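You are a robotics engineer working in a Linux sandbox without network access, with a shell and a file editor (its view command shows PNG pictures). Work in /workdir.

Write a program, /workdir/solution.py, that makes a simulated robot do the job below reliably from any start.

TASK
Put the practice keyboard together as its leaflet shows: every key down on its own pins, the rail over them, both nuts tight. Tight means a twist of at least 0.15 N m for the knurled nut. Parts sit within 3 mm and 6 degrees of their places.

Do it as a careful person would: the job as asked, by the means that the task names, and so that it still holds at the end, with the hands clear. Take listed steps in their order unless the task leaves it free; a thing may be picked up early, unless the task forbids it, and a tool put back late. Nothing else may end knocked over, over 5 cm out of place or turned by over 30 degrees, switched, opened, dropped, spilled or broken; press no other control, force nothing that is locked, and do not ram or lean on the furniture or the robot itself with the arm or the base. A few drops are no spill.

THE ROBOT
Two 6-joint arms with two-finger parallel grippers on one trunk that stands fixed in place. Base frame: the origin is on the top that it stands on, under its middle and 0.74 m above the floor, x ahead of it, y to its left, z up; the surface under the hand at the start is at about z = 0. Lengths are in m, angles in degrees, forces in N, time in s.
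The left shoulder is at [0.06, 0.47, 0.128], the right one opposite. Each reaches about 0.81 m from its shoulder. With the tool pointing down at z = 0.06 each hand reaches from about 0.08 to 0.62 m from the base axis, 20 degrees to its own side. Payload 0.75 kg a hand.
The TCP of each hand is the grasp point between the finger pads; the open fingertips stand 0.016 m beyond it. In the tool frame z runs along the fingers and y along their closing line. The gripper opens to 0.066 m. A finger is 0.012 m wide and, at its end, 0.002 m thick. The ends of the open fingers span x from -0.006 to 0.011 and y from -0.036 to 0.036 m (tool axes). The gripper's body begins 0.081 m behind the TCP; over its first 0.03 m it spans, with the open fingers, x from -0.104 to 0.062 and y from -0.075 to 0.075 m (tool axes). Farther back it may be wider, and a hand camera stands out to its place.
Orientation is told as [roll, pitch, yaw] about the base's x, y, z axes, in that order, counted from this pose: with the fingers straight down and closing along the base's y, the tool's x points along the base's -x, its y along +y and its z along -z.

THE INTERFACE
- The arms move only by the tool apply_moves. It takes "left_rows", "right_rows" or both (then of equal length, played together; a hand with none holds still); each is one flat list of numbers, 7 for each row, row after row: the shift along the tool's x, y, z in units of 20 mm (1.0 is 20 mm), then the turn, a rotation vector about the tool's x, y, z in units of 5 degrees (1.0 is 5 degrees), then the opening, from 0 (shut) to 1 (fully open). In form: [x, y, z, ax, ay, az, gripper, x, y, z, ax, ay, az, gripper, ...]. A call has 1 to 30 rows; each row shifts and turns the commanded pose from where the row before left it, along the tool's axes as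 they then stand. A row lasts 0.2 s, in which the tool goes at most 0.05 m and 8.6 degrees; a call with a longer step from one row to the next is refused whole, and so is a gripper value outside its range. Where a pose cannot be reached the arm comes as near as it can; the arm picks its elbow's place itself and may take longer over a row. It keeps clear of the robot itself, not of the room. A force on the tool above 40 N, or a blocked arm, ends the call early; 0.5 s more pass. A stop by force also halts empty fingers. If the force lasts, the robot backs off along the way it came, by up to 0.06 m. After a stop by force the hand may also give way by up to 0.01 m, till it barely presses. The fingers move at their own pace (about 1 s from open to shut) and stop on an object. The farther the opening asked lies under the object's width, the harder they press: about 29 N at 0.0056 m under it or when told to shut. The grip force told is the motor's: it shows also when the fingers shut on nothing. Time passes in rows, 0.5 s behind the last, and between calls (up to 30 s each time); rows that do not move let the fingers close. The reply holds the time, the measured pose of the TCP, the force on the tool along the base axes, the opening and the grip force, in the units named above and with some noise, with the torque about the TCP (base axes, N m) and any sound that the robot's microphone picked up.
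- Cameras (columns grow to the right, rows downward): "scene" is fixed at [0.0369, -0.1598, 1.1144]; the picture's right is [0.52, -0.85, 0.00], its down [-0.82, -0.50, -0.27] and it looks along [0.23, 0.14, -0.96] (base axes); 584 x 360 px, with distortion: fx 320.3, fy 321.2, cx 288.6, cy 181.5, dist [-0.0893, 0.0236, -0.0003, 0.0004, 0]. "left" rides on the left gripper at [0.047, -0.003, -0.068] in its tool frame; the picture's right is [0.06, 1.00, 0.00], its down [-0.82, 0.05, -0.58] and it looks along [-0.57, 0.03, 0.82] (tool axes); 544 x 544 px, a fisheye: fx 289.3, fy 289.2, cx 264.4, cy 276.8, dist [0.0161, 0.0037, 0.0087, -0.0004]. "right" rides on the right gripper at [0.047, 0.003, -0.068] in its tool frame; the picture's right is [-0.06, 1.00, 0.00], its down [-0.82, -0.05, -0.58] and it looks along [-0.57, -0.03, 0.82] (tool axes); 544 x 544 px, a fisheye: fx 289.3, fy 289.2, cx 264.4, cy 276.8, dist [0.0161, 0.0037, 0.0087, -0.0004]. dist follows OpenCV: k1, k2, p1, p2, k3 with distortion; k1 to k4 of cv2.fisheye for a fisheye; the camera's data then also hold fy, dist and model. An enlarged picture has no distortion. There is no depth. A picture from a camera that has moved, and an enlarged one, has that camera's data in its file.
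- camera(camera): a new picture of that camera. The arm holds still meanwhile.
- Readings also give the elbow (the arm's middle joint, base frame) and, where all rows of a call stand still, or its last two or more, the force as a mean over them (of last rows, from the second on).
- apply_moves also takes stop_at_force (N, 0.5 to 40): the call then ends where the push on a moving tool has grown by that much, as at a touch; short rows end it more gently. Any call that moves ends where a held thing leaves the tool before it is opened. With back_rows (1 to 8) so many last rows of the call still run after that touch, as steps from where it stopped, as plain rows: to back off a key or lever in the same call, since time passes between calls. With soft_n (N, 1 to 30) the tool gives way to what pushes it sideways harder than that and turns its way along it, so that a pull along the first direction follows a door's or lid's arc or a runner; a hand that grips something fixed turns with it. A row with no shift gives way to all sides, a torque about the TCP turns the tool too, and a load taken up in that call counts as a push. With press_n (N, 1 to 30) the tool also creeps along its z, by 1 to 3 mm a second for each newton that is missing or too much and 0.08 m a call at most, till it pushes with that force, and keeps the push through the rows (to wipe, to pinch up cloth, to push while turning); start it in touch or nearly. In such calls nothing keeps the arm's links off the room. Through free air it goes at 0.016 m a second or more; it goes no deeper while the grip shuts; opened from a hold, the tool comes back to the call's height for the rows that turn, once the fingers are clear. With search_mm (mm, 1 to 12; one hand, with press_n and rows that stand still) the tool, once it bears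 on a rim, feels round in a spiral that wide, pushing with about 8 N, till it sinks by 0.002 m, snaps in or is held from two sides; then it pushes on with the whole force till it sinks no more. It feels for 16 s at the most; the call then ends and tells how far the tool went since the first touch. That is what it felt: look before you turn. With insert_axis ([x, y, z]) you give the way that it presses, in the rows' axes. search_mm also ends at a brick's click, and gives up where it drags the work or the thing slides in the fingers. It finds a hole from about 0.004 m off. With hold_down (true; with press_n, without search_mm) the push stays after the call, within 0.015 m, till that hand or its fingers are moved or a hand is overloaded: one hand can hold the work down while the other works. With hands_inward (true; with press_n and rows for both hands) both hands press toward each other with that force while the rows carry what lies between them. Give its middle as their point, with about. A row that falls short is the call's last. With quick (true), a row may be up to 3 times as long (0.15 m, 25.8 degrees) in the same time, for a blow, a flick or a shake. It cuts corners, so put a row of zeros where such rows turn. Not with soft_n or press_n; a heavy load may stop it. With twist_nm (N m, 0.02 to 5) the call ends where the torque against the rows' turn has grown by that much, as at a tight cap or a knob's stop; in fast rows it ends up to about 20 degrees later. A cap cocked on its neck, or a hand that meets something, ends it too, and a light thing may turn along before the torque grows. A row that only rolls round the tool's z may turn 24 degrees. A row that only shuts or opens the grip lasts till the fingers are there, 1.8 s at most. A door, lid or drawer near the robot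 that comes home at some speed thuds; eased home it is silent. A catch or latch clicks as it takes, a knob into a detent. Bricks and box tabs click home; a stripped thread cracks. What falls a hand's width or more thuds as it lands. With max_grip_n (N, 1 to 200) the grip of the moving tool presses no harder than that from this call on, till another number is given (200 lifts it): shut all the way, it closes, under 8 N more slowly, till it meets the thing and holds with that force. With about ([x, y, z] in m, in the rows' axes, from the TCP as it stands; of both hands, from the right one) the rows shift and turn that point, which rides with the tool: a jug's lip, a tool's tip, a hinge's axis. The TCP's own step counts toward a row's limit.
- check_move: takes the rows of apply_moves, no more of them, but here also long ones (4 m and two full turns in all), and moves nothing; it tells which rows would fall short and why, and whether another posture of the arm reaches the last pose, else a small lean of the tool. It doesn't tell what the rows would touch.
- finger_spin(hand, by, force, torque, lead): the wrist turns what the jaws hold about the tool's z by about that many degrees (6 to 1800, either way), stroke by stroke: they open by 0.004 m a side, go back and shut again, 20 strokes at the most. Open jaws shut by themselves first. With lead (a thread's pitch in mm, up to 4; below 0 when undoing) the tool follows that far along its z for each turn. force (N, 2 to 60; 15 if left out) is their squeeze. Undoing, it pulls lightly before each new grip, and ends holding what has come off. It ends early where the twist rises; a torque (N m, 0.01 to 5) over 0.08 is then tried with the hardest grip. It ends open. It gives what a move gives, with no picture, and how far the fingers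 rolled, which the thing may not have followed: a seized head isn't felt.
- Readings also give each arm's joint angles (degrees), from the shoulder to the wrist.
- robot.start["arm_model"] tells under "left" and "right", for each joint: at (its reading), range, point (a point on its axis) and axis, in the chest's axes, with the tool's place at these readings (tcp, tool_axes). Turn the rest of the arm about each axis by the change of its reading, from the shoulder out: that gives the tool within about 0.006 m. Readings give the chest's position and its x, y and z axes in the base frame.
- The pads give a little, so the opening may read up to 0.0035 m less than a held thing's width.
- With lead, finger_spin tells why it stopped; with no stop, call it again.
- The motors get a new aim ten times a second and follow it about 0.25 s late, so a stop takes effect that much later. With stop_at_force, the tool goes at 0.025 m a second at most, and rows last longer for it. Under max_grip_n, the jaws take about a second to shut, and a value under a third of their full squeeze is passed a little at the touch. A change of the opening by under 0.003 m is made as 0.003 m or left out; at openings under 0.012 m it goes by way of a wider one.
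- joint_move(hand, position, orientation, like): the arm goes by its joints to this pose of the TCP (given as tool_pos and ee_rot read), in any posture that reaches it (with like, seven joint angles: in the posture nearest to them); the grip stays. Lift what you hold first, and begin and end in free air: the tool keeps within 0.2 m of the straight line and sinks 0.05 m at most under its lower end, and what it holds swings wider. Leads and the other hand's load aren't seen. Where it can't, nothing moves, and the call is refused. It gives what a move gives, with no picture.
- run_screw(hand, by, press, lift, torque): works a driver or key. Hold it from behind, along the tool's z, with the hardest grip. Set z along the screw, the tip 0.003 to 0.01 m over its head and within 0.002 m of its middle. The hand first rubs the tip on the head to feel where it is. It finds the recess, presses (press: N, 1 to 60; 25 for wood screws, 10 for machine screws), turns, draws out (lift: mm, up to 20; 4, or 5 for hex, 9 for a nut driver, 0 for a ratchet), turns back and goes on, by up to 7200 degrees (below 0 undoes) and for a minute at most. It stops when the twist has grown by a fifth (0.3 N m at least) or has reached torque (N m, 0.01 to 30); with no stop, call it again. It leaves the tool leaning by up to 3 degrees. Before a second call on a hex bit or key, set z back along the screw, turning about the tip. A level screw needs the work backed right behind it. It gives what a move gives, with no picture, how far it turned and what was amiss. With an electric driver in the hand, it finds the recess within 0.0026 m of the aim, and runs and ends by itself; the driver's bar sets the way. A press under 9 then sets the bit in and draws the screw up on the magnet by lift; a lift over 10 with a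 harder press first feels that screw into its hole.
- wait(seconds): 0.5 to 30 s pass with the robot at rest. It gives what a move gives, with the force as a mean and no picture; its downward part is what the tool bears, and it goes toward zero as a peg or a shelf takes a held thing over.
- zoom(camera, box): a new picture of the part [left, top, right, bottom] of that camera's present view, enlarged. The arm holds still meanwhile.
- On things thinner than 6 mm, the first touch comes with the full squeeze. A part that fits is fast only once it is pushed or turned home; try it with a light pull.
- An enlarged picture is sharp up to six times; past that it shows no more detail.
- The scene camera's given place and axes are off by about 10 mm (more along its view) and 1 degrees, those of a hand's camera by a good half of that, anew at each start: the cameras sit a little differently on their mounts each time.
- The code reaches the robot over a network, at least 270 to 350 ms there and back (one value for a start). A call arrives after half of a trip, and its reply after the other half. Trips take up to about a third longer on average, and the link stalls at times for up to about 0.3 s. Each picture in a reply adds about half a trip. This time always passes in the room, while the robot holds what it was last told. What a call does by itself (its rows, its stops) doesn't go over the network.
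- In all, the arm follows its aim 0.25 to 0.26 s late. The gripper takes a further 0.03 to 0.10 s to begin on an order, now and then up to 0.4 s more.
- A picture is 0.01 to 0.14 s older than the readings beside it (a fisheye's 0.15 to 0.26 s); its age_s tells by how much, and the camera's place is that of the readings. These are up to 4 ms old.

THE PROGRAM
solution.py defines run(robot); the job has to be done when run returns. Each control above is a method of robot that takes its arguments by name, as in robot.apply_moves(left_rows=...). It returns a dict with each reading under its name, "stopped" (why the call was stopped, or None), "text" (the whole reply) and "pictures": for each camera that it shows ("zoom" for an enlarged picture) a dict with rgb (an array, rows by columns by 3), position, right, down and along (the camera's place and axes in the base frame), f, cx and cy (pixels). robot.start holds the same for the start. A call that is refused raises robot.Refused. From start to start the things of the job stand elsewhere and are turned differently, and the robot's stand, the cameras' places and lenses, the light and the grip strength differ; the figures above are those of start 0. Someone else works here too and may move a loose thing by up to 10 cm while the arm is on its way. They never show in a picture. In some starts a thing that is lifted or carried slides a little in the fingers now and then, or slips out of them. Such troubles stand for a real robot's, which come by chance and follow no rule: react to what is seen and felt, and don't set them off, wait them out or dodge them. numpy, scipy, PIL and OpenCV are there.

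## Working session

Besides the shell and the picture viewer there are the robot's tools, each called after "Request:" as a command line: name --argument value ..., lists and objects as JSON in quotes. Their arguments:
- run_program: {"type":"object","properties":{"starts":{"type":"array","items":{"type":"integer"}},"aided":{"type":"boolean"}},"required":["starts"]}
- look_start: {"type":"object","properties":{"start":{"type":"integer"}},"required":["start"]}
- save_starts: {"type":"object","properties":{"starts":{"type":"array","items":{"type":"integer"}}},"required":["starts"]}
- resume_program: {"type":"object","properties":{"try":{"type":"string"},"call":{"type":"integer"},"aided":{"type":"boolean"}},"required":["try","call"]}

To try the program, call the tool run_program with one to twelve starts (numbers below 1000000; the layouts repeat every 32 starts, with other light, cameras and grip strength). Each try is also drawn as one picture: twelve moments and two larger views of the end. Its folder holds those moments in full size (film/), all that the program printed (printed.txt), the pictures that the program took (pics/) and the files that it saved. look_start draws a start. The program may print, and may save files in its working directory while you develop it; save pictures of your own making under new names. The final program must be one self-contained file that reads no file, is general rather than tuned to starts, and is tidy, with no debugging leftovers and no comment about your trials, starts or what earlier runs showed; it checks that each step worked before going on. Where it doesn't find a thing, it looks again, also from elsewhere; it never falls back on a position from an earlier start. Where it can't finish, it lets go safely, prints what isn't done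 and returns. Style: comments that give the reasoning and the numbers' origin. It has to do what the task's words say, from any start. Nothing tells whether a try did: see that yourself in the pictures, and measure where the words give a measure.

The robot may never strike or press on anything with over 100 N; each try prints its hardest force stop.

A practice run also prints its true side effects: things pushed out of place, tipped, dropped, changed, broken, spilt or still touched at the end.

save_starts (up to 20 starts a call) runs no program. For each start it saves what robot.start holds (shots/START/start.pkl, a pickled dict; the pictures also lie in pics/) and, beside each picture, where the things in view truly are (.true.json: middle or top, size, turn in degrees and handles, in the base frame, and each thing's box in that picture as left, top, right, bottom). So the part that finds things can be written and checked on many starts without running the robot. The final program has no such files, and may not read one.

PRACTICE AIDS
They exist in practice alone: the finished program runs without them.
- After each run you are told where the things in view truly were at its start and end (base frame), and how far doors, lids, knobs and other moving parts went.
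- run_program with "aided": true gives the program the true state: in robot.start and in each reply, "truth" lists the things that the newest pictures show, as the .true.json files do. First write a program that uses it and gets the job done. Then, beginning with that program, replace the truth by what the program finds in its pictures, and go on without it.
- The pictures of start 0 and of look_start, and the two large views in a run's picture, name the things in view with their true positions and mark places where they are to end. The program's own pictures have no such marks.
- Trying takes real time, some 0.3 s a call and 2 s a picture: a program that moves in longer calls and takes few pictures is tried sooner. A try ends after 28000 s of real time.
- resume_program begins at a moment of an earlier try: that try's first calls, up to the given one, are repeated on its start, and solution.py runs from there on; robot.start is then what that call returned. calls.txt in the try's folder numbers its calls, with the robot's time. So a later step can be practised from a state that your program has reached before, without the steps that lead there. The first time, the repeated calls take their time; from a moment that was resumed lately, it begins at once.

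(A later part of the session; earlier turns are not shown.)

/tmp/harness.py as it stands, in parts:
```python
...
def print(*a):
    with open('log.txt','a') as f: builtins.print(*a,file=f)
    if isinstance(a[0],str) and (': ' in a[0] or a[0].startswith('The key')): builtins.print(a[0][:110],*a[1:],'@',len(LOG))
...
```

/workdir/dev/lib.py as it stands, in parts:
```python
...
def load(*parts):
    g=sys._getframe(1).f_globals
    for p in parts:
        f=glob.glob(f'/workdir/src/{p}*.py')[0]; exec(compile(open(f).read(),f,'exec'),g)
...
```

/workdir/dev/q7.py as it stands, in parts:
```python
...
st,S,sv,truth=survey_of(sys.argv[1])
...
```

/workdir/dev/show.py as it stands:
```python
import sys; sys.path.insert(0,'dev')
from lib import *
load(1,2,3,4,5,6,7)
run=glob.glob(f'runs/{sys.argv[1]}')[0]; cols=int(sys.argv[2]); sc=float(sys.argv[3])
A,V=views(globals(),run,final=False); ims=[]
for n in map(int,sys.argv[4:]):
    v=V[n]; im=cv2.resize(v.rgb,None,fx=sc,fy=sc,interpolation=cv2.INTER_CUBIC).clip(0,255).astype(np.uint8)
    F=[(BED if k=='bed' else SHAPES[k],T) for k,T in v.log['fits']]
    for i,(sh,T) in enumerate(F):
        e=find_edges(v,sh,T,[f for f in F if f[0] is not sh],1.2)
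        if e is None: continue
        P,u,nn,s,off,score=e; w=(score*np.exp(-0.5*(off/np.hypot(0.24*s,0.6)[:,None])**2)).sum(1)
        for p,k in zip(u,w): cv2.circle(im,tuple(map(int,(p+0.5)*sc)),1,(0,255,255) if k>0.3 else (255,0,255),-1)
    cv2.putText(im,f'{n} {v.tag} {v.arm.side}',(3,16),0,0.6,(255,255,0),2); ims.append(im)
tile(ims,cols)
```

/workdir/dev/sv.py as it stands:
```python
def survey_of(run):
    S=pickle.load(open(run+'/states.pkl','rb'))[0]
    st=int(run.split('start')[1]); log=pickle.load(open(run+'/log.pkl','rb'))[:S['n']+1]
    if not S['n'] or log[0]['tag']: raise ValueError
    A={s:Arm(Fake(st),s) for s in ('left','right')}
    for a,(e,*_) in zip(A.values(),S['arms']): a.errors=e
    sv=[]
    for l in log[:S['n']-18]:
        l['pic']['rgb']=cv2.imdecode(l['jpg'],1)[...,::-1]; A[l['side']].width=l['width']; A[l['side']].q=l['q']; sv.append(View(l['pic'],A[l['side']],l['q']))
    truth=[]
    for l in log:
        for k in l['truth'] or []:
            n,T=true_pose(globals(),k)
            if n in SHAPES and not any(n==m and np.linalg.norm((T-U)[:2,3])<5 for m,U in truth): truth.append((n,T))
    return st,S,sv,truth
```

```bash
cd /workdir; sed -n 401,790p src/8_job.py
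```

```text
        taken = Hold(table, taker, part, second)
        try:
            taken.close()
        except Trouble:
            taker.grip(second.width + 4 * GAP)
            taker.go(taker.tool @ shift(z=-70))
            raise
        self.arm, self.grasp, self.pose, self.view = taker, second, taken.pose, None
        giver.grip(giver.width + 4 * GAP)
        giver.go(giver.tool @ shift(z=-70), 15)
        table.park(giver)
        self.look()

    def above(self, height, x=0., y=0.):
        """The tool's pose that has the part so high over its aim on the bed."""
        return self.bed @ shift(x, y, height) @ self.aim @ inv(self.pose)

    def place(self):
        return (inv(self.bed) @ self.arm.tool @ self.pose)[:3, 3] - self.aim[:3, 3]

    def fit_on(self, seat):
        """Lowers the part over its pins or studs, steering by pictures that show both it and the bed."""
        table, arm, part, above = self.table, self.arm, self.part, self.above
        key, nut = part.kind in KEYS, part.kind == 'nut'
        entry = (PIN_TOP if key else STUD_TOP) - seat[2, 3]
        # Below the first height, and within that tilt, the part is surely on. It is let go at the second height.
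        # The F and the high C slide down the last stretch by themselves, as the fingers don't fit beside them.
        deep, tilt, lowest = {'rail': (11, 6, 0), 'nut': (10.5, 15, 5), 'green': (15, 7, 9),
                              'pink': (15, 7, 9)}.get(part.kind, (15, 7, 1))
        # A sharp goes in nose first, so the gap between its neighbours lines it up before its tail gets there.
        self.bed, self.aim = table.bed, seat @ turn('x', 2 * (part.kind == 'sharp'))
        # From a little in front, the part hides less of the bed.
        overview = shift(*-25 * self.bed[:3, 1]) @ raised(above(0))
        self.carry((overview if reachable(arm, overview) else raised(above(0))) @ self.pose)
        self.bed, binds = table.sight_bed(self.look()), False
        for attempt in range(6):
            print('  reach', reachable(arm, above(0)), arm.joints_for(above(0)), gap(self.grasp.pose, inv(self.pose)))  # DBG
            if not reachable(arm, above(0)) or abs(gap(self.grasp.pose, inv(self.pose))[4]) > (5 if nut else 15):
                raise Trouble('it has turned too far in the fingers')
            if not binds:
                arm.go(above(entry + 7), 15, arm.line(arm.q, raised(above(0))) * (attempt == 0))
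                self.bed = table.sight_bed(self.look(), self.bed)
                arm.settle(above(entry + 6))
                print('  settled', self.place(), tr(arm, part))  # DBG
                if not nut:
                    arm.go(above(max(lowest, entry - (12 if key else 6))), 4, free=False)
            if binds or part.kind == 'rail':
                self.rub(entry, deep - 2, 2 if key else 7)
            if nut and self.peck(entry, 0.3 + 0.08 * attempt):
                # A first turn makes the thread take before the fingers let go.
                stud = moved(self.bed, seat[:3, 3])
                with suppress(Trouble):
                    arm.trace([shift(*stud) @ T for T in table.stroke(arm, stud, self.grasp.pose)] or [arm.tool])
            self.bed = table.sight_bed(self.look(), self.bed)
            off = gap(self.bed @ self.aim, part.pose)
            print('  off', off, arm.reply[arm.side + '_force'], tr(arm, part))  # DBG
            level = (self.bed @ self.aim)[:3, 2] @ part.pose[:3, 2] > np.cos(tilt * RAD)
            if level and off[2] < deep and np.hypot(*off[:2]) < 6:
                break
            binds = key and level and off[2] < entry - 2 and not binds
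            print('  RETRY', binds)  # DBG
            if not binds:
                arm.lift(entry + 10 - self.place()[2], 5)
        else:
            raise Trouble('it does not go on')
        if not nut:
            arm.go(above(lowest, *(0, 0) if key else self.place()[:2]), 4, free=False)
        self.release(3 if key else 6)

    def rub(self, entry, deep, most):
        """Presses the part lightly on the pins or studs and moves it in widening circles until it is so deep."""
        arm, centre, level, circles = self.arm, np.zeros(2), entry, 0
        # The rail's place is least well known along its length.
        stretch = (1.6, 0.7) if self.part.kind == 'rail' else 1
        while circles < most and (place := self.place())[2] > deep:
            if place[2] < level - 2.5:
                centre, level, circles = place[:2], place[2], 0
                arm.go(self.above(max(level - 7, 0), *centre), 3, free=False)
            else:
                # Holes are 1.6 mm wider than the studs, so circles that are closer than that can't miss them.
                angles = 2 * np.pi * (circles + np.arange(1, 13) / 12)
                radii = 1.2 + 0.8 * angles / (2 * np.pi)
                points = centre + np.c_[radii * np.cos(angles), radii * np.sin(angles)] * stretch
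                height = max(min(place[2], entry) - 5, 0)
                arm.follow([arm.joints_for(self.above(height, *point)) for point in points], free=False)
                circles += 1
            print('   rub', circles, self.place(), self.arm.reply[self.arm.side + '_force'])  # DBG

    def peck(self, entry, spacing):
        """Dabs a nut on the stud at points along a spiral. True once it has sunk in.

        Its hole takes the stud only within 0.5 mm, which is finer than the arm can aim, and rubbing would drag the bed.
        The shoulder, being about level with the stud, does the up and down alone, so the other joints don't slip.
        """
        arm, rise = self.arm, self.arm.rise()
        for n in range(16):
            # Steps of the golden angle spread the points evenly.
            aim, (*place, height) = spacing * np.sqrt(n) * np.array([np.cos(2.4 * n), np.sin(2.4 * n)]), self.place()
            touch = arm.q + arm.joints_for(self.above(entry, *aim)) - arm.joints_for(self.above(entry, *place))
            # Asked to go 6 mm deeper than it can, the arm presses with some 12 N.
            arm.follow([touch + (entry - height + h) * rise for h in (4, 4, 1, -2, -4, -6)], free=False)
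            print('   peck', n, aim, self.place(), arm.reply[arm.side + '_force'][2])  # DBG
            if self.place()[2] < entry - 2.5:
                arm.follow([arm.q + (entry - self.place()[2] + h) * rise for h in (-7, -9, -11)], free=False)
                print('  pushed', n, self.place(), round(yaw_of(inv(self.bed) @ arm.tool)), arm.side)  # DBG
                if self.place()[2] < entry - 4.5:
                    return True
        return False

    def prod(self, seat, beyond):
        """A key on its balance pin may ride on its front pin. Shut fingertips push its front just beyond its place."""
        arm, kind, seat = self.arm, self.part.kind, self.table.bed @ seat
        x, y, top, half = (0, -48, EBONY, 5) if kind == 'sharp' else (HEAD_X[kind] - PIN_X[kind], -90, IVORY, 11.2)
        side = np.sign(moved(inv(seat) @ self.part.pose, [0, y, 0])[0])

        def beside(room, height=0):
            # Where they meet the key's edge, the shut fingers are 9 mm thick.
            tips = np.array([x + side * (half + 4.5 + room), y, top - 1 + height])
            return seat @ shift(*tips - moved(self.grasp.pose, [0, 0, TIP])) @ self.grasp.pose

        arm.opening = 0
        arm.go(beside(7, 25))
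        arm.settle(beside(7, 20), 2)
        arm.go(beside(7), 7)
        arm.go(beside(-beyond), 1.5, free=False)
        print('  PROD', side, (inv(seat) @ arm.tool - inv(seat) @ beside(0))[:3, 3], arm.reply[arm.side + '_force'])  # DBG
        arm.go(beside(5, 25), 7)
        arm.opening = self.grasp.opening
        arm.go(seat @ shift(z=50) @ self.grasp.pose)


# ---------------------------------------------------------------- the job

# The leaflet's order, each step with the poses in the bed's frame that will do.
STEPS = ([(note, [shift(PIN_X[note], PIN_Y, KEY_SEAT)]) for note in NOTES]
         + [('sharp', [shift(x, PIN_Y, KEY_SEAT)]) for x in SHARP_X]
         + [('rail', [flat(0, STUD_Y, yaw, POST_TOP) for yaw in (90, -90)])]
         + [('nut', [flat(x, STUD_Y, yaw, POST_TOP + 12) for yaw in range(0, 360, 30)]) for x in (-STUD_X, STUD_X)])
TIGHT = 0.21        # N m as read: the 0.15 asked for, 0.03 for the wrist's friction and 0.03 for noise


class Job(Lookout):

    def __init__(self, robot):
        super().__init__([Arm(robot, side) for side in SIGN], [kind for kind, _ in STEPS])
        self.hold = None        # the move under way
        self.troubles = 0

    def install(self, kind, seats):
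        """Gets a part of this kind to one of the seats, and a nut tight."""
        limit = self.troubles + 7
        for _ in range(16):
            try:
                if self.hold:
                    self.recover()
                if self.advance(kind, seats):
                    return
            except (Trouble, self.arms[0].robot.Refused) as trouble:
                print(f'{kind}: {trouble}')
                self.troubles += 1
                if self.troubles == limit:
                    break
        raise Trouble('too many tries')

    def advance(self, kind, seats):
        """Makes the next move toward a step. True if the step is done."""
        def candidates():
            return [part for part in self.loose() if part.kind == kind]

        if not candidates():
            self.search(views := self.survey(LANES[(self.troubles + 1) % 2]))
            self.hunt(views, np.array([200, 0, 0]), 750)
        if not candidates():
            raise Trouble('it is not to be found')
        for part in candidates():
            seat = min(seats, key=lambda seat: abs(gap(self.bed @ seat, part.pose)[5]))
            if self.sits(part, self.bed @ seat):
                if kind == 'nut':
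                    self.tighten(part, seat)
                part.seat, part.pose = seat, self.bed @ seat
                return True
        # What has fallen on the bed is in the way, so it comes first.
        parts = [part for part in self.loose() if self.on_bed(part)] or candidates()
        routes = ranked((*self.route(part, seats), part) for part in parts
                        if part.kind == kind and roll_of(part.pose) == 0)
        if not routes:
            self.set_free(parts[0])
            return False
        _, arm, grasp, seat, lay_by, part = routes[0]
        print(part.kind, arm.side, gs(grasp), 'goal' if lay_by is None else (lay_by[:2, 3], round(yaw_of(lay_by))), 't', arm.reply['t'])  # DBG
        self.hold = Hold(self, arm, part, grasp)
        self.hold.pick()
        if seat is None:
            self.hold.lay_down(lay_by)
        else:
            if kind == 'nut':
                # A nut fits any way round, so the hand comes as it should stand for its first turn.
                stud = moved(self.bed, seat[:3, 3])
                for T in self.stroke(arm, stud, grasp.pose)[:1]:
                    seat = inv(self.bed) @ shift(*stud) @ T @ inv(grasp.pose)
            self.hold.fit_on(seat)
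            pushes = [0.5, 2, 3.5]
            while not self.check(arm, part, seat):
                if not (pushes and self.on_pin(part)):
                    raise Trouble('it does not sit right')
                self.hold.prod(seat, pushes.pop(0))
        self.hold = None
        return False

    def sits(self, part, pose):
        """Height tells best: what is off its pins or studs lies higher. A nut that is only started stands 8 higher."""
        off = gap(pose, part.pose)
        if part.kind == 'nut':
            return np.hypot(*off[:2]) < 4.5 and abs(off[2] - 3) < 8
        front = moved(inv(pose) @ part.pose, [0, -80, 0])[2] if part.kind in NOTES else 0
        return abs(off[:3]).max() < 4.5 and max(off[2], front) < 3 and abs(off[3:]).max() < 2.5

    def check(self, arm, part, seat):
        """Sees where a part that was let go has come to rest on the bed. True if it sits."""
        view = arm.look()
        part.pose = self.bed @ seat @ shift(z=5 * (part.kind == 'nut'))
        bed = self.sight_bed(view)
        guess = bed @ inv(self.bed) @ part.pose
        T, quality, *_ = fit([view], part.shape, guess, SEATED, self.scene(part), (4, 2, 1.2))
        view.log['fits'].append((part.kind, T))  # DBG
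        print('  SEATED', view.n, '%.2f' % quality, gap(bed @ seat, T), tr(arm, part))  # DBG
        part.pose = self.bed @ inv(bed) @ T
        if not (slot_filled([view], T) if part.kind == 'sharp' else quality > 0.35):
            raise Trouble('it does not show in its place')
        return self.sits(part, self.bed @ seat)

    def set_free(self, part):
        """Lays a part at a free place, a quarter turn nearer to upright. If it is hemmed in, a neighbour goes first."""
        apart = ranked((other.shape.distance(moved(inv(other.pose), part.spine())).min(), other)
                       for other in self.loose() if other is not part)
        options = ((other, self.takes(other)) for other in [part] + [other for room, other in apart if room < 35])
        chosen, takes = next((option for option in options if option[1]), (None, None))
        if chosen is None:
            part.pose = None
            raise Trouble('no hand gets to it')
        meetings = ((arm, grasp, self.meeting(arm, chosen, grasp)) for _, arm, grasp in takes
                    if grasp.lie and chosen.kind != 'nut')
        arm, grasp, meeting = next((found for found in meetings if found[2]), (*takes[0][1:], None))
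        print('FREE', chosen.kind, arm.side, grasp.lie, gs(grasp), grasp.opening - grasp.width, meeting is not None)  # DBG
        self.hold = Hold(self, arm, chosen, grasp)
        self.hold.pick()
        if meeting:
            self.hold.hand_over(*meeting)
        self.hold.lay_down()
        self.hold = None
        if grasp.lie:
            # Which end and which face is which may have been mistaken while it lay tipped.
            place, chosen.pose = moved(chosen.pose, chosen.shape.middle), None
            self.review(place, self.troubles)

    def let_go(self):
        """Lays down what the hand still has, and takes the hand out of the way."""
        arm, part = self.hold.arm, self.hold.part
        arm.play([arm.command])
        if self.hold.pose is not None and arm.width > 5:
            self.park(self.other(arm))
            arm.lift(max(10, CARRY - arm.tool[2, 3]))
            view = self.hold.look()
            if norm((arm.tool - self.bed)[:2, 3]) < 180:
                with suppress(Trouble):     # what went wrong may have shifted the bed
                    self.sight_bed(view)
            self.hold.lay_down()
        else:
            if self.hold.pose is not None:
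                part.pose = self.hold.pose = None
            arm.grip(min(WIDE, max(arm.opening, arm.width + 8)))
            arm.lift(max(10, CARRY - arm.tool[2, 3]))

    def recover(self):
        """Frees the hand, and looks at where the part is or was lost. If it isn't there, it may be on the bed."""
        part = self.hold.part
        self.let_go()
        place = self.hold.arm.tool[:3, 3] if part.pose is None else moved(part.pose, part.shape.middle)
        self.hold = None
        views = self.review(place, self.troubles)
        if part.pose is None:
            self.review(self.bed[:3, 3], self.troubles + 100, views)

    def tighten(self, part, seat):
        """Screws a nut down, stroke by stroke, until it has twice stood a twist of more than is asked for."""
        def over(T, height=0):
            return shift(*moved(self.bed, seat[:3, 3] + (0, 0, height))) @ T

        # The fingertips stay 7 mm above the rail, where they have the nut both at its highest and at its lowest.
        leaning = [(pitch, tool_pose((0, 0, 7), 0, pitch) @ shift(z=-TIP)) for pitch in (0, -10, 10, -20, 20, -30, 30)]
        ways = [(len(turns) / (10 + abs(pitch)), arm, turns) for arm in self.arms for pitch, pose in leaning
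                if len(turns := self.stroke(arm, over(np.eye(4))[:3, 3], pose)) > 3]
        if not ways:
            raise Trouble('no hand can turn it')
        _, arm, turns = max(ways, key=lambda way: way[0])
        print('tighten', arm.side, len(turns), turns[0][2, 2], 't', arm.reply['t'])  # DBG
        self.hold = Hold(self, arm, part, None)
        self.park(self.other(arm))
        # While it settles, the hand backs off sideways by up to 10 mm.
        arm.opening = opening = NUT_WIDTH + 24
        self.travel(arm, over(turns[0], 25))
        resists, proofs, misses = False, [], 0
        # The thread has six turns; twice that, and some more grips for the tightening, must do.
        for _ in range(4400 // (7 * len(turns)) + 10):
            self.sight_bed(arm.look())
            if (arm.tool - over(turns[0]))[2, 3] > 10:
                arm.settle(over(turns[0], 20), 2)
                arm.go(over(turns[0]), 7)
            arm.settle(over(turns[0]), 1.5)
            if (high := (arm.tool - over(turns[0]))[2, 3]) > 1.5:
                arm.trace([over(turns[0], height) for height in (high, high / 2, 0)])
            arm.grip(0)
            print('   grip %.1f' % arm.width, gap(over(turns[0]), arm.tool)[:3], tr(arm, part))  # DBG
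            try:
                if arm.width < 20:
                    misses += 1
                elif resists:
                    twist = self.twist(arm)
                    # Fingertips that have sunk onto the rail would resist as well, so then it proves nothing.
                    if twist > TIGHT and (arm.tool - over(turns[0]))[2, 3] > -4:
                        proofs.append(twist)
                    resists = twist > 0.12
                else:
                    arm.trace([over(T) for T in turns], twist_nm=0.12)
            except Trouble:
                resists = True
            print('   stroke', arm.reply['t'], 'q6 %.0f' % arm.q[5], arm.reply['stopped'], arm.reply[arm.side + '_ft_torque'], gap(over(np.eye(4)), shift(*moved(arm.tool, [0, 0, TIP])))[:3], tr(arm, part), proofs)  # DBG
            arm.grip(opening)
            if len(proofs) == 2:
                arm.lift(50)
                if not self.check(arm, part, seat):
                    raise Trouble('it does not sit right')
                print(f'A nut is tight; it stood {proofs[0]:.2f} and {proofs[1]:.2f} N m.')
                self.hold = None
                return
            if misses == 3:
                break
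            if arm.adrift:
                arm.lift(25)
            now = np.argmin([norm(gap(over(T), arm.tool)[3:]) for T in turns])
            # The hand sinks a little as it turns back, so it does that higher up, clear of the rail.
            arm.trace([over(turns[now])] + [over(T, 7) for T in turns[now::-3] + turns[:1]])
            arm.anchor()
        raise Trouble('it does not come tight')

    def twist(self, arm):
        """Rolls the wrist on in small steps. Returns the most that the nut stood over three of them, in N m.

        Once it is tight the pads roll over its knurls, and the twist swells and fades every 30 degrees.
        """
        readings, best, start = [0., 0.], 0., arm.tool[:3, 3]
        for _ in range(20):
            arm.play([arm.command + [0, 0, 0, 0, 0, 2]])
            readings.append(-np.dot(arm.reply[arm.side + '_ft_torque'], arm.tool[:3, 2]))
            best = max(best, np.mean(readings[-3:]))
            # Twice what is asked for is plenty. A hand that has been pushed aside has lost its hold.
            if best > 0.3 or norm(arm.tool[:3, 3] - start) > 4:
                break
        print('   twist', np.array(readings))  # DBG
        return best


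def run(robot):
    job, done = Job(robot), 0
    try:
        job.prepare()
        for kind, seats in STEPS:
            job.install(kind, seats)
            done += 1
        print('The keyboard is together and both nuts are tight.')
    except (Trouble, robot.Refused) as trouble:
        print(f'Stopped: {trouble}. Not done:', ', '.join(kind for kind, _ in STEPS[done:]))
    for _ in range(3):
        try:
            if job.hold:
                job.let_go()
                job.hold = None
            for arm in job.arms:
                job.park(arm)
            return
        except (Trouble, robot.Refused) as trouble:
            print(f'While taking the hands away: {trouble}')
```

```bash
cd /workdir; cat dev/q8.py; cat dev/ed.py; python3 - <<'E'
import pickle, numpy as np
D=pickle.load(open('dev/ident.pkl','rb'))
print(len(D)); print(D[0])
E
```

```text
import sys; sys.path.insert(0,'dev')
from lib import *
import re
from multiprocessing import Pool
load(1,2,3,4,5,6,7)
A={s:Arm(Fake(0),s) for s in SIGN}
def mk(l):
    a=A[l['side']]; a.errors=l['errors']; a.width=l['width']; p=dict(l['pic'],rgb=cv2.imdecode(l['jpg'],1)[...,::-1]); return View(p,a,l['q'])
def one(run):
    L=open(run+'/log.txt').read().split('\n'); out=[]
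    log=sum((pickle.load(open(f,'rb')) for f in sorted(glob.glob(run+'/log*.pkl'))),[]); S=pickle.load(open(run+'/states.pkl','rb'))
    last=-9
    for l in L:
        if m:=re.match(r'  sight (\d+) ([\d.]+)',l):
            n=int(m[1]); e=log[n]; kind,T=e['fits'][0]; second=n==last+1; last=n
            if kind not in NOTES: continue
            st=[s for s in S if s['n']<=n][-1]; v=mk(e); sc=[(BED,st['bed'])]+[(SHAPES[k],p) for k,p,s in st['parts'] if p is not None and k!=kind]; R=[]
            for k in NOTES:
                r=[]
                for dx in (0,HEAD_X[kind]-PIN_X[kind]-HEAD_X[k]+PIN_X[k]):
                    U,q,_,c=fit([v],SHAPES[k],T@shift(dx),(2,1,1,.4,.4,1.5),sc,(5,2.5,1.2)); r.append([q,c,dot_likeness([v],k,U)])
                R.append(r)
            out.append(dict(run=run[5:],n=n,kind=kind,q=float(m[2]),second=second,roll=roll_of(T),R=np.array(R)))
    return out
if __name__=='__main__':
    runs=sorted(glob.glob('runs/03[1245]*'))
    with Pool(2) as p: pickle.dump(sum(p.map(one,runs,1),[]),open('dev/ident.pkl','wb'))
def sub(f,*pairs):
    import glob
    f=glob.glob(f'/workdir/src/{f}*')[0]; s=open(f).read()
    for a,b in zip(pairs[::2],pairs[1::2]):
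        assert s.count(a)==1,(f,s.count(a),a[:70])
        s=s.replace(a,b)
    open(f,'w').write(s)
def cut(f,a,b,new):
    import glob
    f=glob.glob(f'/workdir/src/{f}*')[0]; s=open(f).read()
    assert s.count(a)==1,(f,s.count(a),a[:70]); i=s.index(a); j=s.index(b,i+1) if b else len(s)
    open(f,'w').write(s[:i]+new+s[j:])
774
{'run': '031_start193', 'n': 36, 'kind': 'red', 'q': 0.99, 'second': False, 'roll': 0, 'R': array([[[ 9.92405063e-01,  3.95000000e+02,  9.74604076e-01],
        [ 9.92405063e-01,  3.95000000e+02,  9.74604076e-01]],

       [[ 7.74928775e-01,  3.51000000e+02,  8.48174089e-01],
        [ 5.14285714e-01,  3.50000000e+02,  8.75962715e-01]],

       [[ 7.50000000e-01,  3.52000000e+02,  7.25579691e-01],
        [ 3.43434343e-01,  3.96000000e+02,  6.82724979e-01]],

       [[ 8.86075949e-01,  3.95000000e+02,  1.83142405e-01],
        [ 8.86075949e-01,  3.95000000e+02,  1.83142405e-01]],

       [[ 7.65042980e-01,  3.49000000e+02, -5.43009799e-01],
        [ 7.73638968e-01,  3.49000000e+02, -5.42679806e-01]],

       [[ 7.64367816e-01,  3.48000000e+02, -4.14020561e-01],
        [ 3.50574713e-01,  3.48000000e+02, -4.61738130e-01]],

       [[ 7.44318182e-01,  3.52000000e+02,  3.89554699e-01],
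        [ 2.52525253e-01,  3.96000000e+02,  3.88121534e-01]],

       [[ 5.13618677e-01,  2.57000000e+02,  8.23583688e-01],
        [ 7.50000000e-01,  3.92000000e+02,  8.25774537e-01]]])}
```

```bash
cd /workdir; cat dev/q7.py; cat dev/q9.py; cat dev/o11.py; cat dev/x2.py
```

```text
import sys; sys.path.insert(0,'dev')
from lib import *
import builtins
load(1,2,3,4,5,6,7,8)
exec(open('dev/sv.py').read())
err=lambda p:''
st,S,sv,truth=survey_of(sys.argv[1])
image=mosaic(sv,14); scene=[(BED,S['bed'])]; erase(image,scene); shape=ANY_WHITE
g=matches(image,shape,12,4); g+=[(m,end_for_end(shape,T)) for m,T in g]; ims=[]
for match,T in g:
    near=best_views(sv,shape,T,2)
    T,quality,*_=fit(near,shape,T,(6,8,1.5,.5,.5,3),scene,(10,5,2.5,1.2))
    k,U=min(truth,key=lambda t:norm((t[1]-T)[:2,3])); 
    if norm((U-T)[:2,3])>25 or k not in NOTES: continue
    Q=[];D=[]
    for kind in NOTES:
        U2,q,*_=fit(near[:1],SHAPES[kind],T,(3,3,1.5,.5,.5,1.5),scene,(6,2.5,1.2)); Q.append(q); D.append(dot_likeness(near,kind,U2))
    print(k,'%.2f %.2f'%(match,quality),gap(U,T)[[0,1,5]],[sv.index(v) for v in near],np.array(Q),np.array(D))
    if k in('red','orange','pink') and abs(gap(U,T)[5])<30: ims+=[overlay(globals(),v,SHAPES[k],U,scene,1) for v in near]
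tile(ims,4,scale=0.75)
import sys; sys.path.insert(0,'dev')
from lib import *
load(1,2,3,4,5,6,7)
run='runs/035_start307'; A,V=views(globals(),run)
S=pickle.load(open(run+'/states.pkl','rb'))[-1]
shape=Group([(BED,np.eye(4))]+[(SHAPES[k],s) for k,p,s in S['parts'] if s is not None])
true=flat(251,-212,-89)
for ns in ([164],[165],[166],[164,165,166],[193],[194],[195],[193,194,195],list(range(167,191))):
  for h in (25,38):
    vs=[V[n] for n in ns]; t=time.time(); M=matches(mosaic(vs,h),shape,1); out=[]
    for m,T in M:
        v=best_views(vs,shape,T,1)
        U,q,*_=fit(v,shape,T,[12,12,1.5,.3,.3,3],[],(16,8,4,2,1.2))
        out.append(('%.2f'%m,gap(true,T)[[0,1,5]],'%.2f'%q,gap(true,U)[[0,1,5]]))
    print(ns[:3],h,out,'%.1fs'%(time.time()-t))
for n in (164,165,166): print(fit([V[n]],shape,true,[2.5,2.5,1.5,.3,.3,.6],[],(4,2,1.2))[1])
P,_=template(shape); tile([mosaic([V[164]],25)[60:330,150:450]*np.array(COLOUR['table']),mosaic(V[164:167],38)[60:330,150:450]*np.array(COLOUR['table']),128+127*tint(mosaic(V[164:167],38))[60:330,150:450],128+127*P],4,scale=1.3)
import sys; sys.path.insert(0,'dev')
from lib import *
import builtins
load(1,2,3,4,5,6,7,8)
exec(open('dev/sv.py').read())
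err=lambda p:''
def print(*a): pass
for run in sys.argv[1:]:
    try: st,S,sv,truth=survey_of(run)
    except Exception as e: continue
    t0=time.time(); job=Job(Fake(st)); job.bed=S['bed']; job.feet=S['feet']; job.search(sv)
    out=[]
    for p in job.parts:
        if p.pose is None: out.append(p.kind+' MISSING'); continue
        d=[gap(T,p.pose) for k,T in truth if k==p.kind]
        if p.kind=='rail': d+=[gap(T@turn('z',180),p.pose) for k,T in truth if k==p.kind]
        if p.kind!='nut' and not any(abs(g[:2]).max()<9 and abs(g[5])<4 for g in d): out.append('%s differs %s'%(p.kind,min(d,key=lambda g:abs(g).sum())))
    builtins.print(run,st%32,len(sv),out,'%.0fs'%(time.time()-t0),flush=True)


import pickle,builtins,traceback,time
np.set_printoptions(precision=2,suppress=True,linewidth=200)
LOG=[]; TRUTH=[]; TAG=['']
def _look(self):
    r=self.robot.camera(camera=self.side); p=r['pictures'][self.side]; v=View(p,self,self.q)
    LOG.append(dict(tag=TAG[0],side=self.side,q=v.q,pic={k:x for k,x in p.items() if k!='rgb'},width=self.width,errors=self.errors.copy(),fits=[],truth=r.get('truth'),t=self.reply.get('t'),jpg=cv2.imencode('.jpg',np.ascontiguousarray(p['rgb'])[...,::-1],[cv2.IMWRITE_JPEG_QUALITY,95,cv2.IMWRITE_JPEG_SAMPLING_FACTOR,cv2.IMWRITE_JPEG_SAMPLING_FACTOR_444])[1]))
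    v.n=len(LOG)-1; v.log=LOG[-1]; TRUTH.append(r.get('truth') or []); return v
Arm.look=_look
def print(*a):
    with open('log.txt','a') as f: builtins.print(*a,file=f)
    if isinstance(a[0],str) and (': ' in a[0] or a[0].startswith('The key')): builtins.print(a[0][:110],*a[1:],'@',len(LOG))
def gs(g):
    R=Rotation.from_matrix((turn('y',g.lie)@g.pose@turn('y',180))[:3,:3]).as_euler('ZYX',degrees=True); return '%d/%d/%d/%d'%(g.y,*R.round())
def named(truth,part): return [k for k in truth or [] if k['name'].split()[0]==part.kind or part.kind in('rail','nut') and part.kind in k['name']]
def tr(arm,part):
    K=named(arm.reply.get('truth'),part) or named(TRUTH[-1] if TRUTH else [],part)
    if not K: return ''
    k=min(K,key=lambda k:np.linalg.norm(1000*np.array(k['centre'])-arm.tool[:3,3])); return (k['centre'],k['tilt'],k['yaw'])
def err(part):
    c=moved(part.pose,part.shape.bounds.mean(0)); K=[k for t in TRUTH[-20:] for k in named(t,part)] or [k for t in TRUTH for k in named(t,part)]
    return 'err %.0f'%min((np.linalg.norm(1000*np.array(k['centre'])-c) for k in K),default=-1)
_install=Job.install
def install(self,kind,seats):
    TAG[0]=kind; self.save(); return _install(self,kind,seats)
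Job.install=install
def save(self):
    STATES.append(dict(n=len(LOG),t=max(a.reply['t'] for a in self.arms),bed=self.bed,feet=self.feet,parts=[(p.kind,p.pose,p.seat) for p in self.parts],arms=[(a.errors,a.lag.copy(),np.zeros(3)) for a in self.arms]))
Job.save=save; STATES=[]
_recover=Job.recover
def recover(self): self.save(); return _recover(self)
Job.recover=recover
CALLS=[]
_play=Arm.play
def play(self,commands,**o):
    c0=self.command.copy(); ok=False
    try: _play(self,commands,**o); ok=True
    finally:
        r=self.reply; CALLS.append((self.side,len(LOG),r['t'],np.array([c0,*commands],np.float32),self.q.copy(),self.lag.copy(),r[self.side+'_force'],r[self.side+'_ft_torque'],self.width,self.opening))
        if not ok and 'torque grew' not in r['text']: print('    TEXT',r['text'][:400].replace('\n',' | '),self.q-commands[-1])
Arm.play=play
_run=run
def run(robot):
    try: _run(robot)
    except SystemError: pass
    except Exception: builtins.print(traceback.format_exc()[-260:])
    finally: pickle.dump(LOG[:150],open('log.pkl','wb')); pickle.dump(LOG[150:],open('log2.pkl','wb')); pickle.dump(CALLS,open('calls.pkl','wb')); pickle.dump(STATES,open('states.pkl','wb')); builtins.print('cpu %.0f'%time.process_time())
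```

```bash
cd /workdir; python3 - <<'E'
import pickle, numpy as np
np.set_printoptions(precision=2,suppress=True,linewidth=200)
NOTES = ['red', 'orange', 'yellow', 'green', 'teal', 'blue', 'purple', 'pink']
D=pickle.load(open('dev/ident.pkl','rb'))
for second in (False,True):
    rows=[]
    for d in D:
        if d['second']!=second: continue
        R=d['R']; S=(R[...,0]+R[...,2]).max(1); i=NOTES.index(d['kind'])
        o=max((j for j in range(8) if j!=i),key=lambda j:S[j])
        rows.append((S[o]-S[i],d['run'],d['n'],d['kind'],NOTES[o],d['roll'],R[i].max(0)[[0,2]],R[o].max(0)[[0,2]]))
    rows.sort(key=lambda r:-r[0])
    print(second,len(rows),np.percentile([r[0] for r in rows],[5,25,50,75,95]))
    for r in rows[:14]: print('%.2f'%r[0],*r[1:])
E
grep -n "found\|^red\|^orange" runs/035_start308/log.txt | head -30; python3 dev/q7.py runs/035_start308
```

```text
False 387 [-0.65 -0.51 -0.45 -0.4  -0.06]
0.55 035_start308 36 red orange 0 [0.59 0.83] [1.   0.97]
0.23 035_start308 63 orange red 0 [0.74 0.7 ] [0.96 0.7 ]
0.10 035_start308 45 orange red 0 [0.9 0.7] [1.  0.7]
0.07 031_start251 66 green teal 270 [0.91 0.7 ] [0.98 0.7 ]
0.05 032_start267 76 green pink 90 [0.82 0.7 ] [0.88 0.7 ]
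0.01 035_start308 58 orange yellow 90 [0.69 0.7 ] [0.7 0.7]
-0.01 035_start310 50 yellow purple 0 [1.  0.7] [0.99 0.7 ]
-0.01 031_start246 50 yellow purple 0 [1.  0.7] [0.99 0.7 ]
-0.01 035_start301 36 red green 0 [1.  0.7] [0.98 0.7 ]
-0.01 035_start300 63 yellow purple 0 [1.  0.7] [0.99 0.7 ]
-0.02 032_start286 54 yellow purple 0 [1.  0.7] [0.98 0.7 ]
-0.02 031_start251 54 yellow purple 0 [0.99 0.7 ] [0.97 0.7 ]
-0.03 034_start291 36 red green 0 [1.  0.7] [0.97 0.7 ]
-0.04 031_start250 50 yellow purple 0 [1.  0.7] [0.96 0.7 ]
True 387 [-0.54 -0.42 -0.18 -0.11  0.  ]
0.81 031_start193 37 red blue 0 [ 0.   -0.48] [0.   0.32]
0.60 035_start308 37 red orange 0 [0.57 0.79] [1.   0.96]
0.46 035_start308 64 orange red 0 [0.49 0.7 ] [0.95 0.7 ]
0.39 031_start246 78 blue green 0 [0.08 0.7 ] [0.47 0.7 ]
0.12 035_start300 59 yellow pink 0 [0.21 0.7 ] [0.33 0.7 ]
0.10 035_start308 46 orange red 0 [0.9 0.7] [1.  0.7]
0.08 035_start303 80 blue green 0 [0.38 0.7 ] [0.45 0.7 ]
0.07 032_start267 77 green pink 90 [0.89 0.7 ] [0.96 0.7 ]
0.03 031_start251 55 yellow purple 0 [0.96 0.7 ] [0.99 0.7 ]
0.02 031_start251 67 green teal 270 [0.92 0.7 ] [0.94 0.7 ]
0.02 031_start211 74 green pink 0 [0.  0.7] [0.02 0.7 ]
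0.02 031_start226 37 red yellow 0 [0.  0.7] [0.02 0.7 ]
0.00 035_start308 59 orange teal 90 [0.73 0.7 ] [0.73 0.7 ]
0.00 032_start272 48 orange blue 0 [0.01 0.7 ] [0.01 0.7 ]
6:  found blue [ 342.64 -189.38    0.  ] -88 0 tilt 0 err 3
7:  found teal [325.23 144.26   0.  ] -89 0 tilt 0 err 1
8:  found purple [ 328.94 -383.87    0.  ] -89 0 tilt 0 err 3
9:  found green [ 303.76 -423.69    0.  ] -95 0 tilt 0 err 4
10:  found orange [ 332.15 -257.72    0.  ] -80 0 tilt 0 err 670
11:  found yellow [306.03 488.82   0.  ] 90 0 tilt 0 err 2
12:  found sharp [327.89 327.14   0.  ] -79 0 tilt 0 err 1
13:  found sharp [ 480.58 -212.7     0.  ] -7 0 tilt 0 err 1
14:  found sharp [278.7  184.16   0.  ] -91 0 tilt 0 err 0
15:  found sharp [ 347.34 -335.21    0.  ] 91 0 tilt 0 err 3
16:  found sharp [ 300.18 -499.14    0.  ] -85 0 tilt 0 err 2
17:  found rail [568.04 324.71   0.  ] -126 0 tilt 0 err 2
18:  found nut [ 515.51 -424.59    0.  ] 0 0 tilt 0 err 3
19:  found nut [ 618.04 -274.47    0.  ] 0 0 tilt 0 err 183
20:  found red [335.42 410.78   0.  ] -95 0 tilt 0 err 668
21:  found pink [238.2  249.66   0.  ] -102 0 tilt 0 err 1
22:red left -18/90/0/0 goal t 253.1
49:orange right -18/90/-20/0 goal t 182.8
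79:orange: it does not sit right
86:  found teal [224.86 144.69   0.49] -89 0 tilt 1 err 2
87:  found orange [338.72  44.05  36.46] 104 90 tilt 100 err 29
95:orange: the fingers closed to 0 mm
99:  found orange [337.34  32.61  26.62] -87 0 tilt 9 err 31
100:orange left -18/90/-20/0 goal t 593.0
yellow 0.89 0.45 [-1.43  1.97 -0.93] [1, 0] [0.49 0.38 0.66 0.47 0.35 0.46 0.62 0.34] [ 0.53  0.81  0.88  0.66 -0.24 -0.55 -0.35  0.12]
orange 0.88 0.54 [ 0.16 -1.49  0.8 ] [4, 3] [0.45 0.41 0.43 0.41 0.39 0.39 0.32 0.51] [ 0.53  0.82  0.91  0.6  -0.26 -0.56 -0.12  0.39]
blue 0.87 0.58 [-0.27  2.31 -0.2 ] [16, 15] [0.5  0.74 0.65 0.49 0.76 0.94 0.63 0.49] [-0.3  -0.51 -0.55  0.08  0.77  0.96  0.48 -0.06]
teal 0.86 0.74 [ 0.69 -0.86  1.18] [7, 6] [0.62 0.74 0.68 0.56 0.86 0.65 0.59 0.37] [-0.65 -0.52 -0.39  0.37  0.95  0.8  -0.14 -0.59]
purple 0.85 0.45 [-1.54  2.64 -1.15] [13, 14] [0.42 0.55 0.8  0.36 0.44 0.55 0.91 0.48] [ 0.29 -0.11 -0.38 -0.28  0.13  0.58  0.92  0.63]
red 0.81 0.54 [1.92 2.53 2.12] [13, 14] [0.42 0.54 0.36 0.35 0.48 0.37 0.35 0.46] [ 0.94  0.86  0.63  0.18 -0.5  -0.38  0.4   0.83]
green 0.79 0.54 [-0.02  3.88  0.67] [13, 14] [0.85 0.73 0.6  0.97 0.58 0.67 0.56 0.38] [ 0.    0.41  0.7   0.93  0.59 -0.   -0.36 -0.2 ]
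pink 0.72 0.26 [-2.08 -0.38  3.01] [4, 5] [0.42 0.24 0.23 0.41 0.28 0.24 0.21 0.68] [ 0.25  0.03 -0.07 -0.11 -0.08  0.14  0.36  0.34]
yellow 0.89 0.37 [   0.68  -10.28 -179.56] [1, 0] [0.46 0.36 0.41 0.42 0.32 0.34 0.36 0.4 ] [-0.02  0.18 -0.48 -0.02  0.26  0.44  0.69  0.24]
orange 0.88 0.23 [   4.15  -14.01 -176.12] [3, 4] [0.34 0.23 0.14 0.34 0.21 0.19 0.12 0.36] [-0.13 -0.11 -0.18 -0.01  0.49  0.71  0.66  0.22]
blue 0.87 0.28 [  2.18 -10.6  178.61] [16, 17] [0.45 0.34 0.46 0.45 0.43 0.34 0.51 0.38] [ 0.53 -0.3  -0.52 -0.28  0.64  0.87  0.65  0.26]
teal 0.86 0.29 [   2.32  -13.53 -176.09] [7, 8] [0.56 0.32 0.26 0.49 0.37 0.32 0.24 0.37] [-0.04 -0.23 -0.33  0.19  0.67  0.85  0.52  0.12]
purple 0.85 0.32 [  2.52 -10.01 178.46] [13, 12] [0.52 0.4  0.57 0.52 0.5  0.37 0.57 0.29] [-0.46 -0.29 -0.43 -0.29  0.65  0.83  0.67  0.35]
red 0.81 0.30 [   2.47  -10.75 -176.34] [13, 14] [0.41 0.32 0.25 0.36 0.33 0.29 0.28 0.41] [ 0.27  0.26  0.04 -0.04  0.19  0.39  0.56  0.33]
green 0.79 0.28 [ -0.2   -8.59 177.68] [13, 14] [0.53 0.27 0.57 0.53 0.23 0.36 0.58 0.3 ] [ 0.1  -0.12 -0.27  0.14  0.38  0.69  0.75  0.44]
pink 0.72 0.25 [ -1.61 -13.32 179.38] [4, 5] [0.19 0.26 0.4  0.18 0.22 0.29 0.4  0.59] [ 0.34  0.51  0.5   0.4  -0.16 -0.31 -0.17  0.1 ]
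```

```bash
cd /workdir; grep -n "^rail" runs/035_start307/log.txt | head -3; sed -n '/^rail/,$p' runs/035_start307/log.txt | cut -c1-200 | head -70
```

```text
375:rail left 0/90/20/0 goal t 1216.3
383:rail: stopped in row 9 (left hand): the held thing left the tool; the commanded pose is now the measured one
386:rail: the bed is not to be made out
rail left 0/90/20/0 goal t 1216.3
   anchor left [ 0.28  0.33 -0.43  0.1   0.11 -0.03]
  sight 161 0.93 [-3.23  4.47  4.77  0.27 -0.23 -0.19] 
  sight 162 0.92 [ 0.78 -0.04  0.5  -0.34  0.01  0.16] 
  down 0.7 0.3 -1.5
  width 20.7 22
  held 163 0.97 1 [-0.53  0.22  0.75  1.28  0.06  0.05]
    TEXT t: 1306.9 | left_tool_pos: [0.3013, -0.0566, 0.1202] | left_ee_rot: [-8.1, 10.4, 68.1] | left_force: [-0.5, 0.0, 0.0] | left_ft_torque: [0.03, -0.07, 0.0] | left_opening: 0.0 | left_grasp_for
rail: stopped in row 9 (left hand): the held thing left the tool; the commanded pose is now the measured one
   anchor right [-0.09  0.2  -0.51  0.    0.21 -0.09]
  bed 164 ['0.03', '0.11', '0.04'] [-4.63  9.8  -1.02 -0.    0.12 -8.24]
rail: the bed is not to be made out
   anchor left [ 0.19 -0.31 -0.47  0.03  0.28  0.08]
   anchor right [-0.27 -0.48 -0.25 -0.09  0.12 -0.27]
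   anchor right [-0.    0.17 -0.31 -0.05  0.09 -0.15]
   anchor right [-0.01  0.4  -0.68 -0.02  0.29  0.01]
  found rail [222.77 -16.54  15.22] -64 270 tilt 59 err 15
FREE rail right 270 88/90/10/-12 14.0 True
   anchor right [ 0.02 -0.67  0.35  0.11 -0.14  0.01]
  sight 191 0.47 [ 1.01 -2.35 -1.55 -0.05  7.78  0.29] 
  sight 192 0.39 [ 0.63 -0.01 -0.68  0.65  1.66  0.06] 
  down 1.2 -0.1 1.2
  width 0.0 12
rail: the fingers closed to 0 mm
   anchor left [ 0.12 -0.44  0.41  0.11 -0.16  0.11]
  bed 193 ['0.04', '0.11', '0.02'] [-4.23 10.7  -0.01 -0.18  0.12 -7.16]
rail: the bed is not to be made out
   anchor right [-0.12 -0.42 -0.36 -0.1   0.08 -0.11]
rail: it is not to be found
   anchor right [ 0.01 -0.52  0.17  0.09 -0.05  0.1 ]
   anchor left [ 0.11 -0.4   0.36  0.12 -0.26  0.  ]
  found rail [225.11  -9.04  15.9 ] 116 90 tilt 70 err 14
FREE rail right 90 -85/90/0/0 14.0 True
  sight 238 0.62 [-0.07  0.49 -0.18 -0.04  0.52 -0.03] 
  sight 239 0.50 [ 1.12 -0.23 -2.71  0.01 -0.63  0.01] 
  down -0.0 -0.2 0.3
  width 0.0 16.9
rail: the fingers closed to 0 mm
   anchor left [ 0.13 -0.43  0.35 -0.1   0.17  0.14]
  bed 240 ['0.03', '0.05', '0.02'] [ 0.94  0.23  0.21  0.01  0.01 -0.12]
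rail: the bed is not to be made out
Stopped: too many tries. Not done: rail, nut, nut
```

```bash
cd /workdir; sed -n '/^nut/,$p' runs/035_start303/log.txt | cut -c1-220 | head -120; python3 dev/show.py 035_start303 3 1 169 170 171 199 200 223
```

```text
nut right 0/0/0/0 goal t 1354.1
  sight 165 0.97 [-0.24  0.13 -0.55  0.02  0.03  0.01] 
  sight 166 1.00 [ 0.09  0.37 -0.47 -0.    0.06  0.  ] 
  down 0.8 0.5 0.4
  width 23.6 23.5
  held 167 0.93 1 [ 0.    0.   -0.17 -0.    0.    0.  ]
  held 168 0.60 3 [-0.11  0.15  0.33  0.01 -0.01 -0.  ]
  bed 168 ['0.61'] [-0.42 -0.33 -0.5   0.54  0.   -0.17]
  reach True [  44.38  -21.12  140.68   -0.42   61.7  -149.99] [-0.88 -0.15 -0.26  0.    0.01 -0.  ]
  held 169 0.79 3 [ 0.18  0.01 -0.26 -0.   -0.02 -0.  ]
  bed 169 ['0.52'] [ 0.31 -0.39 -0.19  0.58 -0.04  0.07]
  settled [-0.04  0.2  20.73] ([0.399, -0.653, 0.007], 0, 75.0)
   peck 0 [0. 0.] [-1.96 -0.33 11.18] 13.5
  pushed 0 [-2.81 -0.11  4.01] -69 right
  held 170 0.10 7 [-0.97 -1.1   0.47  0.   -0.01  0.  ]
  bed 170 ['0.47'] [ 0.22  0.04 -0.05  0.5   0.   -0.06]
  off [ 3.87  2.03  1.26 -0.04 -5.35 67.03] [-0.8, 1.0, 2.1] ([0.399, -0.653, 0.007], 0, 75.0)
  bed 171 ['0.52'] [-0.58  0.33  0.04  0.42  0.17  0.21]
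  SEATED 171 0.03 [-0.14 -1.29  4.57  0.44  0.01 -0.21] ([0.399, -0.653, 0.007], 0, 75.0)
nut: it does not show in its place
  bed 172 ['0.62'] [ 0.06  0.46  0.59  0.06  0.11 -0.19]
  review nut 0.10 [ 0.86 -4.97  0.22  0.17 -0.06  0.  ]
  found nut [ 215.58 -296.46   74.33] 180 180 tilt 180 err 406
FREE nut right 180 -2/90/40/0 14.0 False
  sight 175 0.95 [-0.03  0.43  0.08  0.42  0.58  0.  ] 
  sight 176 0.92 [-0.09  0.27 -0.7   0.56 -0.39  0.  ] 
  down -0.5 1.1 -0.4
  width 23.6 23.5
  held 177 0.85 3 [-0.31  0.03 -0.04  0.01  0.02  0.  ]
  held 178 0.03 7 [-0.19 -0.39 -0.16  0.   -0.   -0.  ]
  bed 181 ['0.60'] [ 0.61 -0.55 -0.84  0.68 -0.15  0.2 ]
  found nut [250.48 -50.68   9.49] 6 90 tilt 89 err 618
nut right 0/0/0/0 goal t 1510.9
  sight 182 1.00 [-0.83  0.74 -0.53  0.02  0.03  0.01] 
  sight 183 0.99 [ 0.24 -0.2  -0.4  -0.01  0.05  0.  ] 
  down 0.5 -0.5 0.3
  width 22.3 23.5
  held 184 0.88 1 [ 1.6   0.08 -0.1   0.    0.01 -0.  ]
    TEXT t: 1536.9 | left_tool_pos: [0.2775, 0.466, 0.21] | left_ee_rot: [-1.5, -1.1, 1.1] | left_force: [-0.1, 0.1, -0.1] | left_ft_torque: [-0.03, 0.02, 0.01] | left_opening: 0.02 | left_grasp_force: 0.1 | left_joint a
nut: stopped in row 10 (right hand): the held thing left the tool; the commanded pose is now the measured one
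   anchor right [ 0.01 -0.01  0.35  0.07  0.03  0.06]
  found nut [ 332.82 -646.39   12.71] -180 180 tilt 180 err 3
FREE nut right 90 0/180/-50/0 14.0 False
  sight 188 0.64 [ 0.37 -1.82  1.81  1.6   0.06 -0.  ] 
  sight 189 0.59 [0.36 0.7  2.3  0.73 0.03 0.  ] 
  down 0.6 0.0 0.8
  width 22.1 23.5
  held 190 0.02 7 [ 0.04  1.38 -0.05 -0.    0.    0.  ]
  held 191 0.81 3 [ 0.11 -0.23 -4.34  0.    0.01 -0.  ]
   anchor right [-0.06  0.05 -0.14  0.31 -0.17 -0.07]
  bed 194 ['0.58'] [ 0.23  0.57  0.51  0.1  -0.41 -0.2 ]
  found nut [  92.24 -215.58   -1.61] 0 0 tilt 0 err 492
nut right 0/0/0/0 goal t 1638.0
  sight 195 0.97 [ 0.39  0.56 -0.5   0.    0.01  0.  ] 
  sight 196 0.97 [-0.09  0.49 -0.38  0.01  0.02  0.  ] 
  down 0.5 0.0 -0.3
  width 23.9 23.5
  held 197 0.94 1 [-0.45  0.11  0.62  0.   -0.01 -0.  ]
  held 198 0.60 3 [ 0.06  0.03 -0.08  0.   -0.01 -0.  ]
  bed 198 ['0.60'] [-0.42 -0.51 -0.25  0.57 -0.09 -0.08]
  reach True [  44.37  -21.01  140.82   -0.33   61.39 -150.13] [-0.93 -0.14  0.85  0.01  0.01 -0.  ]
  held 199 0.75 3 [ 0.15 -0.04 -0.2  -0.01 -0.02  0.  ]
  bed 199 ['0.51'] [-0.28 -0.2  -0.06  0.61 -0.13  0.05]
  settled [-0.04  0.   20.54] ([0.33, -0.646, 0.007], 180, 150.0)
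   peck 0 [0. 0.] [-2.12  0.27  9.37] 9.1
  pushed 0 [-3.11  1.31  3.98] -69 right
  held 200 0.00 7 [ 0.11 -0.    0.07  0.    0.   -0.  ]
  bed 200 ['0.50'] [ 0.3  -0.25  0.26  0.47 -0.07  0.07]
  off [ 2.21  0.66  2.43 -0.54 -4.57 73.26] [1.3, 2.5, 3.4] ([0.33, -0.646, 0.007], 180, 150.0)
  bed 201 ['0.50'] [-0.49  0.39  0.11  0.37  0.17  0.19]
  SEATED 201 0.00 [ 0.19 -0.46  5.04 -0.07  0.02 -0.19] ([0.33, -0.646, 0.007], 180, 150.0)
nut: it does not show in its place
   anchor right [ 0.06 -0.   -0.36  0.01  0.36  0.05]
   anchor right [ 0.02  0.06 -0.08 -0.01  0.31  0.01]
  bed 202 ['0.51'] [ 0.24  0.27 -0.98  0.66  0.05 -0.12]
  review nut 0.03 [-2.51  0.56 -0.43 -0.01 -0.02 -0.  ]
  found nut [ 206.48 -385.1     9.25] 56 90 tilt 90 err 292
nut: no hand gets to it
FREE nut right 180 1/-30/40/0 14.0 False
  sight 205 1.00 [ 0.09 -0.08 -0.23  0.03  0.03 -0.  ] 
  sight 206 0.99 [-0.02  0.07  0.56 -0.01  0.06 -0.  ] 
  down -0.6 2.2 1.0
  width 24.0 23.5
  held 207 0.61 3 [ 0.02  0.03  0.29 -0.   -0.01  0.  ]
  held 208 0.18 7 [-0.18 -0.1  -0.06 -0.   -0.   -0.  ]
  bed 211 ['0.52'] [ 0.26 -0.3  -0.39  0.19 -0.06 -0.11]
  found nut [249.19 -48.39  10.22] -6 90 tilt 90 err 4
FREE nut right 90 0/180/-50/0 14.0 False
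  sight 212 0.61 [ 0.24 -0.09  2.72  0.63  0.04  0.  ] 
  sight 213 0.47 [ 0.34  0.14  3.08 -0.12  0.08  0.  ] 
  down -1.1 -0.6 -0.4
  width 22.0 23.5
  held 214 0.10 7 [-0.15  1.53 -0.05 -0.    0.    0.  ]
   anchor right [-0.   -0.06 -0.46  0.02  0.26  0.08]
  held 215 0.77 3 [ 0.06 -0.22 -5.37  0.01 -0.02 -0.  ]
   anchor right [-0.14  0.16 -0.41  0.04  0.34 -0.06]
  bed 218 ['0.60'] [-0.19  0.35 -0.02  0.34 -0.04  0.27]
  found nut [  92.61 -214.36   -1.28] 0 0 tilt 0 err 4
nut right 0/0/0/0 goal t 1906.5
  sight 219 0.97 [-0.24  0.63 -0.55 -0.    0.01  0.  ] 
  sight 220 0.96 [-0.1   0.02  0.03  0.01  0.02  0.  ] 
  down 0.7 0.2 0.1
  width 23.9 23.5
  held 221 0.96 1 [ 0.48  0.16  0.36  0.    0.   -0.  ]
  held 222 0.63 3 [ 0.09 -0.02 -0.09 -0.   -0.   -0.  ]
  bed 222 ['0.55'] [-0.11 -0.09 -0.27  0.39 -0.1  -0.29]
  reach True [  44.39  -21.08  140.76   -0.49   61.43 -142.82] [-0.09 -0.14  0.18 -0.    0.   -0.  ]
  held 223 0.85 3 [ 0.33 -0.08 -0.44 -0.   -0.03 -0.  ]
  bed 223 ['0.46'] [ 0.01 -0.6   0.09  0.47 -0.13 -0.08]
  settled [-0.23  0.28 19.59] ([0.205, -0.326, 0.089], 1, 135.0)
   peck 0 [0. 0.] [-2.45  1.1   8.75] 7.5
  pushed 0 [-3.1   1.25  5.  ] -77 right
  held 224 0.08 7 [-2.36 -1.2  -1.5   0.    0.   -0.  ]
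  bed 224 ['0.47'] [ 0.26  1.06  0.01  0.39 -0.1   0.35]
  off [ 1.66  2.87  2.86  0.21 -4.67 65.25] [1.5, 2.5, -0.9] ([0.204, -0.33, 0.082], 14, -175.0)
  bed 225 ['0.54'] [-0.92 -0.45 -0.17  0.44  0.09 -0.23]
  SEATED 225 0.08 [-0.73 -1.55  4.52  0.39 -0.03  0.23] ([0.163, -0.344, 0.012], 90, -49.0)
nut: it does not show in its place
   anchor right [ 0.09 -0.01 -0.46 -0.02  0.33  0.19]
  bed 226 ['0.51'] [ 0.05 -0.02  0.42  0.43 -0.01  0.  ]
```

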